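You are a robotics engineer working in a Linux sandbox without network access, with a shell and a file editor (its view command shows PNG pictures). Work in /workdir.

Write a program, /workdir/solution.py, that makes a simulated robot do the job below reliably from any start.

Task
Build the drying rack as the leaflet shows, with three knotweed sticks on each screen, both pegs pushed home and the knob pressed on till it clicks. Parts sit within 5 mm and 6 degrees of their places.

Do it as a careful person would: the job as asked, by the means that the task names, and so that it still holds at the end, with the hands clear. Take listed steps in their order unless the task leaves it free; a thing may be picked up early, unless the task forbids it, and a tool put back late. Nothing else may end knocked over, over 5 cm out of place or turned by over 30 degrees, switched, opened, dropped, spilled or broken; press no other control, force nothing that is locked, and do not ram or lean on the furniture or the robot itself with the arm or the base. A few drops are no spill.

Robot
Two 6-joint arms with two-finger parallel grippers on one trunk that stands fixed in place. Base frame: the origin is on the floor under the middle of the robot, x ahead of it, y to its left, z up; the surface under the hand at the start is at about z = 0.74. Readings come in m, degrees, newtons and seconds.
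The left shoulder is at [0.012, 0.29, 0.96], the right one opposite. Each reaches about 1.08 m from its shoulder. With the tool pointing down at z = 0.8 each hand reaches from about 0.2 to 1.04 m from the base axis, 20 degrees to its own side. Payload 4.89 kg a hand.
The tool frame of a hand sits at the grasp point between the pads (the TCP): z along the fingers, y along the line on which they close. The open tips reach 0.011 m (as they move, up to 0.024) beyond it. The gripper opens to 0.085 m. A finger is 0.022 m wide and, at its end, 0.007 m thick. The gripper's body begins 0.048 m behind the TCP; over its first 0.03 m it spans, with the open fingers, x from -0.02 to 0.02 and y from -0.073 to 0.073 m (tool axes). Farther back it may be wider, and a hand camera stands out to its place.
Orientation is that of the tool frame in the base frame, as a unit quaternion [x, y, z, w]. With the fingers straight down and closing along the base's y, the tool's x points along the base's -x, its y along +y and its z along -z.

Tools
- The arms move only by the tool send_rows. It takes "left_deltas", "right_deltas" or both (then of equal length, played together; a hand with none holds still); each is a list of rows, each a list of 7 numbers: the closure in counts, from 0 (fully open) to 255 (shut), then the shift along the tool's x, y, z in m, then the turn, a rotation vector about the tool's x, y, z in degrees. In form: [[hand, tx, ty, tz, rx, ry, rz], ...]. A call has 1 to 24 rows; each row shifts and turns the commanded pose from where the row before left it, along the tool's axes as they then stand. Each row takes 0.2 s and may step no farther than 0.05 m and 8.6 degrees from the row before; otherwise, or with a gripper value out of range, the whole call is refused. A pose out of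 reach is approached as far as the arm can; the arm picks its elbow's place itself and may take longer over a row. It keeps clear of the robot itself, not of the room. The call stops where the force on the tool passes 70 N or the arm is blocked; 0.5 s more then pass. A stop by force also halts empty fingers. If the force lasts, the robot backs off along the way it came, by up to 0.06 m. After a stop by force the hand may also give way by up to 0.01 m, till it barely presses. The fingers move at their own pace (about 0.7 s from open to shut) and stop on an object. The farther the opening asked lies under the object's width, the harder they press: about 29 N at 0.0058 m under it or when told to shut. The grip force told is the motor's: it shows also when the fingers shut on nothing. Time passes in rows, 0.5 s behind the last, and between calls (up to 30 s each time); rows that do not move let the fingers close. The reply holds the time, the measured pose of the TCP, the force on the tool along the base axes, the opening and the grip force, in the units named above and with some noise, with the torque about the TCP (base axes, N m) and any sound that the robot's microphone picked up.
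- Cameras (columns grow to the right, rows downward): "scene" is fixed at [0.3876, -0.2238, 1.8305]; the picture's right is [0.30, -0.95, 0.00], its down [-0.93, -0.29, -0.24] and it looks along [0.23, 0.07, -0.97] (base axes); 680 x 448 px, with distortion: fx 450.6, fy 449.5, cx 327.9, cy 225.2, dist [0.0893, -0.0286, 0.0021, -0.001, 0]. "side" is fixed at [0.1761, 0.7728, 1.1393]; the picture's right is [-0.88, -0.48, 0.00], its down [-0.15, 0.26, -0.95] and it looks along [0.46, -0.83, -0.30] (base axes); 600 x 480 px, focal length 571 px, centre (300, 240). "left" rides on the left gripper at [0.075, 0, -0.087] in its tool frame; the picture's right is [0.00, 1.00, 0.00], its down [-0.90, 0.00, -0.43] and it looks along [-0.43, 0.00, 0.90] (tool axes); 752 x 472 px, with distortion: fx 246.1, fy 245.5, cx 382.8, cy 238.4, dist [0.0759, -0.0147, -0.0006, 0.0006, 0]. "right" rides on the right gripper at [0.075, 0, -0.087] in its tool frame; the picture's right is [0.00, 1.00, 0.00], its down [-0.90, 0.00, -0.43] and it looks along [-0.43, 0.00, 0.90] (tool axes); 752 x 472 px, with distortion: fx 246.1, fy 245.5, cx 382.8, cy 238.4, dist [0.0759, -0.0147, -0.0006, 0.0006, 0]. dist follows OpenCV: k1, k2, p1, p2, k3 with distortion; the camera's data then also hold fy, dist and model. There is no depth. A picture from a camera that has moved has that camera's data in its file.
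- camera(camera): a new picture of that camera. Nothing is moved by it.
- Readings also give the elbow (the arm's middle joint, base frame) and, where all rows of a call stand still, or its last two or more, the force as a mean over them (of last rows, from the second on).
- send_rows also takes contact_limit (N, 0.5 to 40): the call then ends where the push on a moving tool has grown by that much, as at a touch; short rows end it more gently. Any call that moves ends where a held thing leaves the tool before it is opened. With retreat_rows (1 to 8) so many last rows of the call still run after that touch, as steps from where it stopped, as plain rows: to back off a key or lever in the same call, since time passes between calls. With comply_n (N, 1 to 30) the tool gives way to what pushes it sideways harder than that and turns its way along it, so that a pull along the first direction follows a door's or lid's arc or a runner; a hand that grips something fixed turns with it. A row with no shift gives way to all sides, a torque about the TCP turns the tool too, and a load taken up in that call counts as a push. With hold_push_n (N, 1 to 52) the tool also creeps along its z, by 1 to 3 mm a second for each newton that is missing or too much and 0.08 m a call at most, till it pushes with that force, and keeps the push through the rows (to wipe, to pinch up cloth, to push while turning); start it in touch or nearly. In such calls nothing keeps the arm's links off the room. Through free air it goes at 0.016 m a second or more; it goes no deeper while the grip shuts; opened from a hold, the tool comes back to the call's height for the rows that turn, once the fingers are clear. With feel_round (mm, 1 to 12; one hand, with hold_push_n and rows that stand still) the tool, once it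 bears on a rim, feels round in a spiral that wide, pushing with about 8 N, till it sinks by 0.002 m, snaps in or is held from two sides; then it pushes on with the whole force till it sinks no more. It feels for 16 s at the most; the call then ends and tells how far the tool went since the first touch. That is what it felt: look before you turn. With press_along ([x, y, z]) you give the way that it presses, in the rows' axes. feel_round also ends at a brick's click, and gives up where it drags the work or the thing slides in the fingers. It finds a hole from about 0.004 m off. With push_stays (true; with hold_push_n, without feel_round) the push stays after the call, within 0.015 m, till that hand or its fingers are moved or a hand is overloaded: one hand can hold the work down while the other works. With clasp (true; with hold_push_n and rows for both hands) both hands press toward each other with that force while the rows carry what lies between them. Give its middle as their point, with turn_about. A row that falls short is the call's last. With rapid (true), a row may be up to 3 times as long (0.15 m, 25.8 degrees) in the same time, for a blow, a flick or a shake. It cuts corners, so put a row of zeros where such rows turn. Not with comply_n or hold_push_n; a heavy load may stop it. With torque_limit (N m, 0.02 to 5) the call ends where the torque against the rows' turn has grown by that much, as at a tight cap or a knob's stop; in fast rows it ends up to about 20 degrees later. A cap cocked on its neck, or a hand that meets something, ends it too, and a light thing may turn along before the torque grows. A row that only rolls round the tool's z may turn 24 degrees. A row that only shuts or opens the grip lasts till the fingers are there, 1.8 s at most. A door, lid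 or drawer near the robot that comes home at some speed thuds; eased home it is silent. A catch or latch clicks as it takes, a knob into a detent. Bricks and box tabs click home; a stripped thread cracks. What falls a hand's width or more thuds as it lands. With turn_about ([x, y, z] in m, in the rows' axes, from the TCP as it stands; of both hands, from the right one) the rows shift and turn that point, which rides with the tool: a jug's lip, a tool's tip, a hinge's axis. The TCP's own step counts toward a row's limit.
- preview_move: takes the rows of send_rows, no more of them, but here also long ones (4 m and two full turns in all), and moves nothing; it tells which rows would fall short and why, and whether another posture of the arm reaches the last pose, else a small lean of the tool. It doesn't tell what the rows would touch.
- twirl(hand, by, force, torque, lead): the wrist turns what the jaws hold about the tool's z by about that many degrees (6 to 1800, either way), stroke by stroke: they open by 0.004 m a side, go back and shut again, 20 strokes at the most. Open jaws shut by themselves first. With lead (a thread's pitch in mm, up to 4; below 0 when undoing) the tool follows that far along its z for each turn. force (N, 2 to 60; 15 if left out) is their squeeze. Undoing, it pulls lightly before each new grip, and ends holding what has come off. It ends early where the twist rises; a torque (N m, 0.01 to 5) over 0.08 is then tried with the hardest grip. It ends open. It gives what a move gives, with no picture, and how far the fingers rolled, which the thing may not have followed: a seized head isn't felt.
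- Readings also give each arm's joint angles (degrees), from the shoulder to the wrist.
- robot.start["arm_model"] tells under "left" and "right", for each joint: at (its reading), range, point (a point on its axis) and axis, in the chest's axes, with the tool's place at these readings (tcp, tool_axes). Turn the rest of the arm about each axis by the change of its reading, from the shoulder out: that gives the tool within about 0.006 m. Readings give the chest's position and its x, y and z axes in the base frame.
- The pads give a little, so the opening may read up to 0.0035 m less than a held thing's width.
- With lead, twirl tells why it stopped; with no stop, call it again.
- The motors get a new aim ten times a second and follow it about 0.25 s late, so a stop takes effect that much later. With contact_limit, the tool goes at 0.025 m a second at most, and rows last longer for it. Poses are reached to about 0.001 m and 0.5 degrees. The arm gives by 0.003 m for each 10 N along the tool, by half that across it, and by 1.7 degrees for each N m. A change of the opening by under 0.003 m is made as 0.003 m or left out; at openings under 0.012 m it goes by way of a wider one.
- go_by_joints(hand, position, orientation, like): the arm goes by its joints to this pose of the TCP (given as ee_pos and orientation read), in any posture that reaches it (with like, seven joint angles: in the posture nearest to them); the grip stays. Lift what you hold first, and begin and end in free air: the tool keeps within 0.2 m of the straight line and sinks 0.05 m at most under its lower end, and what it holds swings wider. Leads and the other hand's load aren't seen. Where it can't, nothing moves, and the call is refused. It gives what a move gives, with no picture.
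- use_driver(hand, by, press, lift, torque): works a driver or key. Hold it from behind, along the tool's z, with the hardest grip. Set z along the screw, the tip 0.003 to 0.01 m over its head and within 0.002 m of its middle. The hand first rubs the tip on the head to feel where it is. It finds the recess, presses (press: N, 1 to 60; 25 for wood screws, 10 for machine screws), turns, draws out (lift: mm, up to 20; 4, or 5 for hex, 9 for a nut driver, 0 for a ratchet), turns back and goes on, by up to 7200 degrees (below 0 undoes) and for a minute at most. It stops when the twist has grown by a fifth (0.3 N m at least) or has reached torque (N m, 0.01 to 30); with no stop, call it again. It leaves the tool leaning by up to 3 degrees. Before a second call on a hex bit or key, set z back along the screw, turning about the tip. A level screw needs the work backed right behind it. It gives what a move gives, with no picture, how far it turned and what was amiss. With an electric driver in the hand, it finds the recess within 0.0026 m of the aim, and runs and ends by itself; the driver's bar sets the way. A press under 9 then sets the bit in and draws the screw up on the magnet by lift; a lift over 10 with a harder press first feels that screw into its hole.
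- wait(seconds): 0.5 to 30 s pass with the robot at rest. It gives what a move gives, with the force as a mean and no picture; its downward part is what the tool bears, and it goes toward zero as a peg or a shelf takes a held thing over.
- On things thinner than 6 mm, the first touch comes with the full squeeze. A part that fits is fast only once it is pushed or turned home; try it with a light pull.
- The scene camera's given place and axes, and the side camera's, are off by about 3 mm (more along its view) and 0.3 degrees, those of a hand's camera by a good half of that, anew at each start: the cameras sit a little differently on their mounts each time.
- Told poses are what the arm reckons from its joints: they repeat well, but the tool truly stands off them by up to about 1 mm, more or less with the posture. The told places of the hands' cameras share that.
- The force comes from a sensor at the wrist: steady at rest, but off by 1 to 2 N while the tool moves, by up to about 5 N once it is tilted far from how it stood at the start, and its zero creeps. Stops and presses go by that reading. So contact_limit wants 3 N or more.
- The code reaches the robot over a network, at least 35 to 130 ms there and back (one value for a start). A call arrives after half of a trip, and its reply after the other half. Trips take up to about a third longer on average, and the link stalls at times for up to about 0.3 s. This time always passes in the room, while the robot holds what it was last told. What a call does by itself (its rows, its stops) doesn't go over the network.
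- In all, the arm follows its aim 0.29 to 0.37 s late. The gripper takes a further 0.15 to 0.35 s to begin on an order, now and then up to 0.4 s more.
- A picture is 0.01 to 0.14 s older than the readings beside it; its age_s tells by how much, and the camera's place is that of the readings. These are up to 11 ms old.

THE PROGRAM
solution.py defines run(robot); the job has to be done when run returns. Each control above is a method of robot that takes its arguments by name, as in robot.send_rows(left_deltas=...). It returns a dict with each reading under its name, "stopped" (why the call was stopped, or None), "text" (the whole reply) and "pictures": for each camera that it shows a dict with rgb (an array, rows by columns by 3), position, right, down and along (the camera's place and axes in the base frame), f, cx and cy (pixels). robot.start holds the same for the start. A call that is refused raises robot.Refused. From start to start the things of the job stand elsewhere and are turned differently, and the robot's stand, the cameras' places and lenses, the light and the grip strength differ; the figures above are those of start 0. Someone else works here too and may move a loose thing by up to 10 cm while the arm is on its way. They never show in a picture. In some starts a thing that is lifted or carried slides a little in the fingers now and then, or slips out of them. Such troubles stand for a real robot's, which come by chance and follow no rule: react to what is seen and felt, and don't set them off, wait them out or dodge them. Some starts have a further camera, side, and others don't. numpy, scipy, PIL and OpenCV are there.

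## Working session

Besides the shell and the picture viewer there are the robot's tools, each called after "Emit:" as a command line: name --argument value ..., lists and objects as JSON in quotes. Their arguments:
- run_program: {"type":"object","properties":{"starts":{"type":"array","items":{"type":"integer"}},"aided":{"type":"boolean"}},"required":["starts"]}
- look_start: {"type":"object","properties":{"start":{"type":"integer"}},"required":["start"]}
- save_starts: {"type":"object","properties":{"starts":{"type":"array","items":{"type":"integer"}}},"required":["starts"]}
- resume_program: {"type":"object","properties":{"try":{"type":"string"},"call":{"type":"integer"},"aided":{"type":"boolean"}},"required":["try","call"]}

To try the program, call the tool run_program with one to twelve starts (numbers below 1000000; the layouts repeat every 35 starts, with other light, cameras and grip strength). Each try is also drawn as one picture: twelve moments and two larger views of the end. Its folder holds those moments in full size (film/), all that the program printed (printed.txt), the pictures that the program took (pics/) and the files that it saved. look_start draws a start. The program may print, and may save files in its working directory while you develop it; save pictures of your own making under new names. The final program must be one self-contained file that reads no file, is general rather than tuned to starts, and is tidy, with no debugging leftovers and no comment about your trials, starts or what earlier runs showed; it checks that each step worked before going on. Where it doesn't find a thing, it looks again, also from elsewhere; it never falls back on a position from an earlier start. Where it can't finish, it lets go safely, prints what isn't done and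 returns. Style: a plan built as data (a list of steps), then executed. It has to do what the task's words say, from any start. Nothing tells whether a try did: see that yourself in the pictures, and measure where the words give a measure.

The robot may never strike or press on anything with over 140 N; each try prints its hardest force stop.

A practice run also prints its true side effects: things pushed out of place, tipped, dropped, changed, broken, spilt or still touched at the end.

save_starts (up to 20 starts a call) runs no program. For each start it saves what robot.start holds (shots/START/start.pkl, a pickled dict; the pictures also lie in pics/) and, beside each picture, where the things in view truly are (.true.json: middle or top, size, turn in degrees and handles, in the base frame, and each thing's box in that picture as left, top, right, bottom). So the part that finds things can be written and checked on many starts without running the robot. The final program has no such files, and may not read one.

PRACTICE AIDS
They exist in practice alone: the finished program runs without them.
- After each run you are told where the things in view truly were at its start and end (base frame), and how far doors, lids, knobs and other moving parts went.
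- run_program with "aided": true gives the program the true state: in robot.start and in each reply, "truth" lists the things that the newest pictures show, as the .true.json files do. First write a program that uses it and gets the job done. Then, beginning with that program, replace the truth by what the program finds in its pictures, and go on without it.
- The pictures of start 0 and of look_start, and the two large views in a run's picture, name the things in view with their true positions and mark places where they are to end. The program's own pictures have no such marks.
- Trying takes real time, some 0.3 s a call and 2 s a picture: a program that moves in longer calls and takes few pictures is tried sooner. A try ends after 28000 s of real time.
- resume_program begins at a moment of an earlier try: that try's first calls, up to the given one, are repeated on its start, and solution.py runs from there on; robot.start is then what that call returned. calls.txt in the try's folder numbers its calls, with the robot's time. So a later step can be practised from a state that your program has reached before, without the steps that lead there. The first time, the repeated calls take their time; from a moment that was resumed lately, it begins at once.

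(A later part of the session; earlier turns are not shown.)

```bash
cd /workdir; cat src/a_geo.py src/c_vis.py
```

```text
import itertools
from dataclasses import dataclass, field
from functools import lru_cache

import cv2
import numpy as np
from scipy.spatial import ConvexHull
from scipy.spatial.transform import Rotation

MM = 0.001
X, Y, Z = np.eye(3)


# ---------------------------------------------------------------------------
# Poses: 4 x 4 matrices in metres; angles are given in degrees
# ---------------------------------------------------------------------------

def pose(position=(0, 0, 0), rotation=np.eye(3)):
    T = np.eye(4)
    T[:3, :3], T[:3, 3] = rotation, position
    return T


def shift(x=0.0, y=0.0, z=0.0):
    """A pure translation, given in millimetres."""
    return pose(np.array([x, y, z]) * MM)


def turn(axis, degrees):
    return pose(rotation=cv2.Rodrigues(np.asarray(axis, float) * np.radians(degrees))[0])


def inv(T):
    return pose(-T[:3, :3].T @ T[:3, 3], T[:3, :3].T)


def apply(T, points):
    return points @ T[:3, :3].T + T[:3, 3]


def unit(v):
    return v / np.maximum(np.linalg.norm(v, axis=-1, keepdims=True), 1e-12)


def rotvec(R):
    return Rotation.from_matrix(R[:3, :3]).as_rotvec()


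def heading(v):
    return float(np.degrees(np.arctan2(v[1], v[0])))


def nudged(T, twist):
    """T after a shift and a turn (radians) along its own axes."""
    return T @ pose(twist[:3], cv2.Rodrigues(np.asarray(twist[3:], float))[0])


def twist_between(A, B):
    D = inv(A) @ B
    return np.r_[D[:3, 3], rotvec(D)]


def apart(A, B):
    """Distance in millimetres and angle in degrees between two poses."""
    twist = twist_between(A, B)
    return np.linalg.norm(twist[:3]) / MM, np.degrees(np.linalg.norm(twist[3:]))


def between(A, B, share):
    return nudged(A, share * twist_between(A, B))


# ---------------------------------------------------------------------------
# Shapes: unions of convex pieces, with points sampled along their edges
# ---------------------------------------------------------------------------

def span(value):
    return (-value, value) if np.isscalar(value) else value


def box(x, y, z):
    """Corners of a box; each extent is a (low, high) pair or a half width."""
    return np.array(list(itertools.product(span(x), span(y), span(z))), float)


def loft(*boxes):
    return np.vstack([box(*b) for b in boxes])


def lathe(*rings, sides=24):
    """Points of a convex body of revolution about z, from (radius, z) rings."""
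    a = np.linspace(0, 2 * np.pi, sides, endpoint=False)
    return np.vstack([np.c_[r * np.cos(a), r * np.sin(a), np.full(sides, z)] for r, z in rings])


def mirrored(pieces, axis):
    return list(pieces) + [p * (1 - 2 * axis) for p in pieces]


class Shape:
    """Built from point clouds in millimetres, one for each convex piece."""

    def __init__(self, pieces, spacing=3.0, symmetries=()):
        self.symmetries = [np.eye(4), *symmetries]
        self.corners = [np.asarray(p, float) * MM for p in pieces]
        planes, samples = [], []
        for index, points in enumerate(self.corners):
            hull = ConvexHull(points)
            planes.append(np.unique(hull.equations.round(7), axis=0))
            samples += [(index, *s) for s in self._edge_samples(hull, spacing * MM)]
        most = max(map(len, planes))
        self.planes = np.array([np.vstack([p] + [p[:1]] * (most - len(p))) for p in planes])
        owner, point, tangent, first, second = (np.array(c) for c in zip(*samples))
        self.skeleton = point
        exposed = np.ones(len(point), bool)
        for probe in (first - second, second - first, first + second):
            depth = self.distances(point + 0.1 * MM * unit(probe))
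            depth[np.arange(len(point)), owner] = 1.0
            exposed &= depth.min(1) > 1e-6
        self.points, self.tangents = point[exposed], tangent[exposed]
        self.faces = np.stack([first[exposed], second[exposed]], 1)
        self.creased = (first * second).sum(1)[exposed] < np.cos(np.radians(50))
        every = np.vstack(self.corners)
        self.low, self.high = every.min(0), every.max(0)
        self.middle = (self.low + self.high) / 2
        self.radius = np.linalg.norm(every - self.middle, axis=1).max()

    @staticmethod
    def _edge_samples(hull, spacing):
        normals = hull.equations[:, :3]
        for facet, neighbours in enumerate(hull.neighbors):
            for corner, other in enumerate(neighbours):
                if other > facet and normals[facet] @ normals[other] < 0.9999:
                    a, b = hull.points[np.delete(hull.simplices[facet], corner)]
                    count = int(np.linalg.norm(b - a) / spacing + 0.87) or 1
                    for share in (np.arange(count) + 0.5) / count:
                        yield a + share * (b - a), unit(b - a), normals[facet], normals[other]

    def distances(self, points):
        """For each point and piece a lower bound of the distance; negative inside."""
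        flat = self.planes.reshape(-1, 4)
        return (points @ flat[:, :3].T + flat[:, 3]).reshape(len(points), *self.planes.shape[:2]).max(2)

    def box_distance(self, points):
        return np.maximum(self.low - points, points - self.high).max(-1)

    def cast(self, eye, rays):
        """How many ray lengths from the eye each ray first meets the shape; inf if never."""
        reach = np.full(len(rays), np.inf)
        near = np.linalg.norm(np.cross(unit(rays), self.middle - eye), axis=1) <= self.radius
        if near.any():
            flat = self.planes.reshape(-1, 4)
            slope = (rays[near] @ flat[:, :3].T).reshape(-1, *self.planes.shape[:2])
            slope[np.abs(slope) < 1e-12] = 1e-12
            t = -(flat[:, :3] @ eye + flat[:, 3]).reshape(self.planes.shape[:2]) / slope
            enter = np.where(slope < 0, t, 0.0).max(2)
            leave = np.where(slope > 0, t, np.inf).min(2)
            reach[near] = np.where(enter < leave, enter, np.inf).min(1)
        return reach


def gap(shape, T, other, U, enough=0.02):
    """A lower bound of the distance between two placed shapes, capped at `enough`."""
    least = enough
    if np.linalg.norm(apply(T, shape.middle) - apply(U, other.middle)) < shape.radius + other.radius + enough:
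        for a, b, into in ((shape, other, inv(U) @ T), (other, shape, inv(T) @ U)):
            points = apply(into, a.skeleton)
            points = points[b.box_distance(points) < least]
            if len(points):
                least = min(least, b.distances(points).min())
    return least


# ---------------------------------------------------------------------------
# Pictures, and fitting a shape's edges to them
# ---------------------------------------------------------------------------

class View:
    """One picture with its camera. `blockers` are the (shape, pose) pairs of the hand in it."""

    def __init__(self, picture):
        axes = np.array([picture["right"], picture["down"], picture["along"]]).T
        self.T = pose(picture["position"], Rotation.from_matrix(axes).as_matrix())
        self.focal = np.array([picture["f"], picture.get("fy", picture["f"])], float)
        self.centre = np.array([picture["cx"], picture["cy"]], float)
        self.lens = np.array(picture.get("dist", np.zeros(5)), float)
        self.blockers = []
        rgb = np.asarray(picture["rgb"], np.float32)[..., :3]
        self.size = np.array(rgb.shape[1::-1])
        coarse = cv2.resize(rgb, None, fx=0.2, fy=0.2, interpolation=cv2.INTER_AREA).reshape(-1, 3)
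        greys = coarse[(coarse.min(1) > 0.72 * coarse.max(1)) & (coarse.max(1) > 70) & (coarse.max(1) < 250)]
        white = np.median(greys if len(greys) > 50 else coarse, axis=0)
        self.rgb = rgb * (150 / white).astype(np.float32)

    @property
    def eye(self):
        return self.T[:3, 3]

    def project(self, points):
        """Pixels of the points; those behind the camera or far aside land outside the picture."""
        q = (points - self.eye) @ self.T[:3, :3]
        depth = np.maximum(q[..., 2], 1e-6)
        x, y = q[..., 0] / depth, q[..., 1] / depth
        r = np.minimum(x * x + y * y, 3.2)
        k1, k2, p1, p2, k3 = self.lens
        scale = 1 + r * (k1 + r * (k2 + r * k3))
        x, y = np.clip(x, -4, 4), np.clip(y, -4, 4)
        bent = np.stack([x * scale + 2 * p1 * x * y + p2 * (r + 2 * x * x),
                         y * scale + 2 * p2 * x * y + p1 * (r + 2 * y * y)], -1)
        return bent * self.focal + self.centre - PIXEL_ORIGIN

    def shows(self, pixels, border=3):
        return ((pixels >= border) & (pixels <= self.size - 1 - border)).all(-1)

    def sample(self, pixels, image=None):
        pixels = pixels.astype(np.float32)
        return cv2.remap(self.rgb if image is None else image, pixels[..., 0], pixels[..., 1],
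                         cv2.INTER_LINEAR, borderMode=cv2.BORDER_REPLICATE)

    def reach(self, points, placed):
        """Share of the way to each point at which the sight line first meets a placed shape."""
        nearest = np.full(len(points), np.inf)
        for shape, T in placed:
            rays = (points - self.eye) @ T[:3, :3]
            nearest = np.minimum(nearest, shape.cast(apply(inv(T), self.eye), rays))
        return nearest


PIXEL_ORIGIN = 0.5


def saturation(rgb):
    return (rgb.max(-1) - rgb.min(-1)) / (rgb.max(-1) + 20)


class Outline:
    """The edges of a placed shape that one view can show, with the picture's response across them."""

    STEP = 0.5

    def __init__(self, shape, T, view, others, reach_px, tinted=True):
        self.view = view
        sight = unit(apply(inv(T), view.eye) - shape.points)
        facing = np.einsum("nij,nj->ni", shape.faces, sight)
        rim = (facing.max(1) > 0) & (facing.min(1) <= 0)
        keep = rim | (shape.creased & (facing.min(1) > 0.12))
        keep &= np.abs((sight * shape.tangents).sum(1)) < 0.96
        keep &= view.shows(view.project(apply(T, shape.points)), 5)
        local, rim = shape.points[keep], rim[keep]
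        outward = unit(np.cross(sight[keep], shape.tangents[keep]))
        outward *= np.sign((outward * shape.faces[keep].sum(1)).sum(1))[:, None]
        points, outward = apply(T, local), outward @ T[:3, :3].T
        pixel = np.linalg.norm(points - view.eye, axis=1, keepdims=True) / view.focal[0]
        seen = view.reach(points, [(shape, T)]) > 0.997
        beside = [view.reach(points + k * pixel * outward, [*others, *view.blockers]) for k in (2.5, -1.5)]
        seen &= np.minimum(*beside) > 1 - 2 * pixel[:, 0] / np.linalg.norm(points - view.eye, axis=1)
        own = view.reach(points + 2.5 * pixel * outward, [(shape, T)])
        bare = rim & np.isinf(own) & np.isinf(beside[0])
        self.index = np.flatnonzero(keep)[seen]
        self.local, self.bare, points, outward = local[seen], bare[seen], points[seen], outward[seen]
        self.pixels = view.project(points)
        along = unit(view.project(points + 1e-4 * shape.tangents[self.index] @ T[:3, :3].T) - self.pixels)
        self.normals = along[:, ::-1] * [1, -1]
        self.normals *= np.sign(((view.project(points + 1e-4 * outward) - self.pixels) * self.normals).sum(1))[:, None]
        self.offsets = np.arange(-np.ceil(reach_px), np.ceil(reach_px) + 0.1, self.STEP)
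        self.response = self._respond(along, tinted) if len(points) else np.zeros((0, len(self.offsets)))

    def _respond(self, along, tinted):
        padded = np.arange(-4, len(self.offsets) + 4) * self.STEP + self.offsets[0]
        line = self.pixels[:, None] + padded[None, :, None] * self.normals[:, None]
        colour = np.mean([self.view.sample(line + k * along[:, None]) for k in (-1.2, 0, 1.2)], axis=0)
        inner, outer = colour[:, :-8], colour[:, 8:]
        slope = np.linalg.norm(colour[:, 6:-2] - colour[:, 2:-6], axis=2)
        level = 0.5 * (inner.mean(2) + outer.mean(2)) + 40
        if tinted:
            drop = saturation(inner) - saturation(outer)
        else:
            drop = (outer.mean(2) - inner.mean(2)) / level
        self.slope = slope
        gate = np.where(self.bare[:, None], np.clip(0.1 + drop / 0.15, 0.1, 1.0), 0.6)
        return gate * np.tanh(slope / level / 0.3)

    def moved(self, T):
        """How far each edge point has gone across its edge at pose T, in pixels."""
        return ((self.view.project(apply(T, self.local)) - self.pixels) * self.normals).sum(1)

    def jacobian(self, T):
        here = self.moved(T)
        return np.stack([(self.moved(nudged(T, 1e-5 * axis)) - here) / 1e-5 for axis in np.eye(6)], 1)

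    def matches(self, expected, width):
        """The offset and strength of the likeliest picture edge near each expected offset."""
        s = self.slope
        peak = np.zeros(s.shape, bool)
        peak[:, 1:-1] = (s[:, 1:-1] >= s[:, :-2]) & (s[:, 1:-1] > s[:, 2:])
        nearness = np.exp(-0.5 * ((self.offsets - expected[:, None]) / width) ** 2)
        best = np.clip(np.argmax(self.response * peak * nearness, 1), 1, s.shape[1] - 2)
        row = np.arange(len(s))
        a, b, c = s[row, best - 1], s[row, best], s[row, best + 1]
        refined = np.clip(0.5 * (a - c) / np.minimum(a - 2 * b + c, -1e-6), -0.5, 0.5)
        return self.offsets[best] + refined * self.STEP, self.response[row, best] * peak[row, best]


@dataclass
class Fit:
    T: np.ndarray
    score: float = 0.0
    count: int = 0
    spread: np.ndarray = field(default_factory=lambda: np.full(6, np.inf))


def fit(shape, start, views, others=(), doubt=(3, 3, 1, 1, 1, 4), search=True, tinted=True):
    """Moves a shape from `start` onto the edges in the views.

    `doubt` is how far the start may be off, in millimetres and degrees along the shape's axes.
    The score is the mean strength of the picture's edges on the final outline.
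    """
    sigma = np.array(doubt, float) * np.r_[[MM] * 3, [np.radians(1)] * 3]
    T = coarse_search(shape, start, views, others, sigma, tinted) if search else start
    for widths in ((2.5, 2.0, 1.5), (1.5, 1.2, 1.0), (1.0, 0.8, 0.8)):
        outlines = [Outline(shape, T, v, others, 2.5 * widths[0], tinted) for v in views]
        outlines = [o for o in outlines if len(o.local)]
        if sum(len(o.local) for o in outlines) < 8:
            return Fit(start)
        J = np.vstack([o.jacobian(T) for o in outlines])
        for width in widths:
            now = [o.moved(T) for o in outlines]
            found, strength = np.hstack([o.matches(n, width) for o, n in zip(outlines, now)])
            error = found - np.hstack(now)
            weight = strength * np.clip(1 - (error / (2 * width)) ** 2, 0, 1) ** 2
            information = J.T @ (J * weight[:, None]) + np.diag(sigma ** -2)
            pull = J.T @ (weight * error) - twist_between(start, T) / sigma ** 2
            T = nudged(T, np.linalg.solve(information, pull))
    spread = np.sqrt(np.diag(np.linalg.inv(information))) / sigma * doubt
    return Fit(T, float(weight.mean()), len(weight), spread)


def coarse_search(shape, T, views, others, sigma, tinted, tries=3000):
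    """The best of many poses within the doubt, judged by the edge responses."""
    noise = np.random.default_rng(0).standard_normal((tries, 6)).clip(-2.5, 2.5)
    noise[0] = 0
    tables = []
    for view in views:
        distance = max(np.linalg.norm(apply(T, shape.middle) - view.eye), 0.08)
        travel = 2.5 * (sigma[:3].max() + sigma[3:].max() * shape.radius)
        outline = Outline(shape, T, view, others, np.clip(travel / distance * view.focal[0], 4, 60), tinted)
        if len(outline.local):
            some = slice(None, None, 1 + len(outline.local) // 250)
            tables.append((outline.response[some], outline.jacobian(T)[some], outline.offsets))
    best = np.zeros(6)
    for scale, blur in ((1.0, 3.0), (0.4, 2.0), (0.15, 1.0)) if tables else ():
        twists = best + noise * sigma * scale
        score, count = 0, 0
        for response, J, offsets in tables:
            smooth = cv2.GaussianBlur(response, (0, 1), blur)
            column = ((J @ twists.T - offsets[0]) / Outline.STEP + 0.5).clip(0, len(offsets) - 1).astype(int)
            score, count = score + np.take_along_axis(smooth, column, 1).sum(0), count + len(J)
        best = twists[np.argmax(score / count - 0.002 * ((twists / sigma) ** 2).sum(1))]
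    return nudged(T, best)
```

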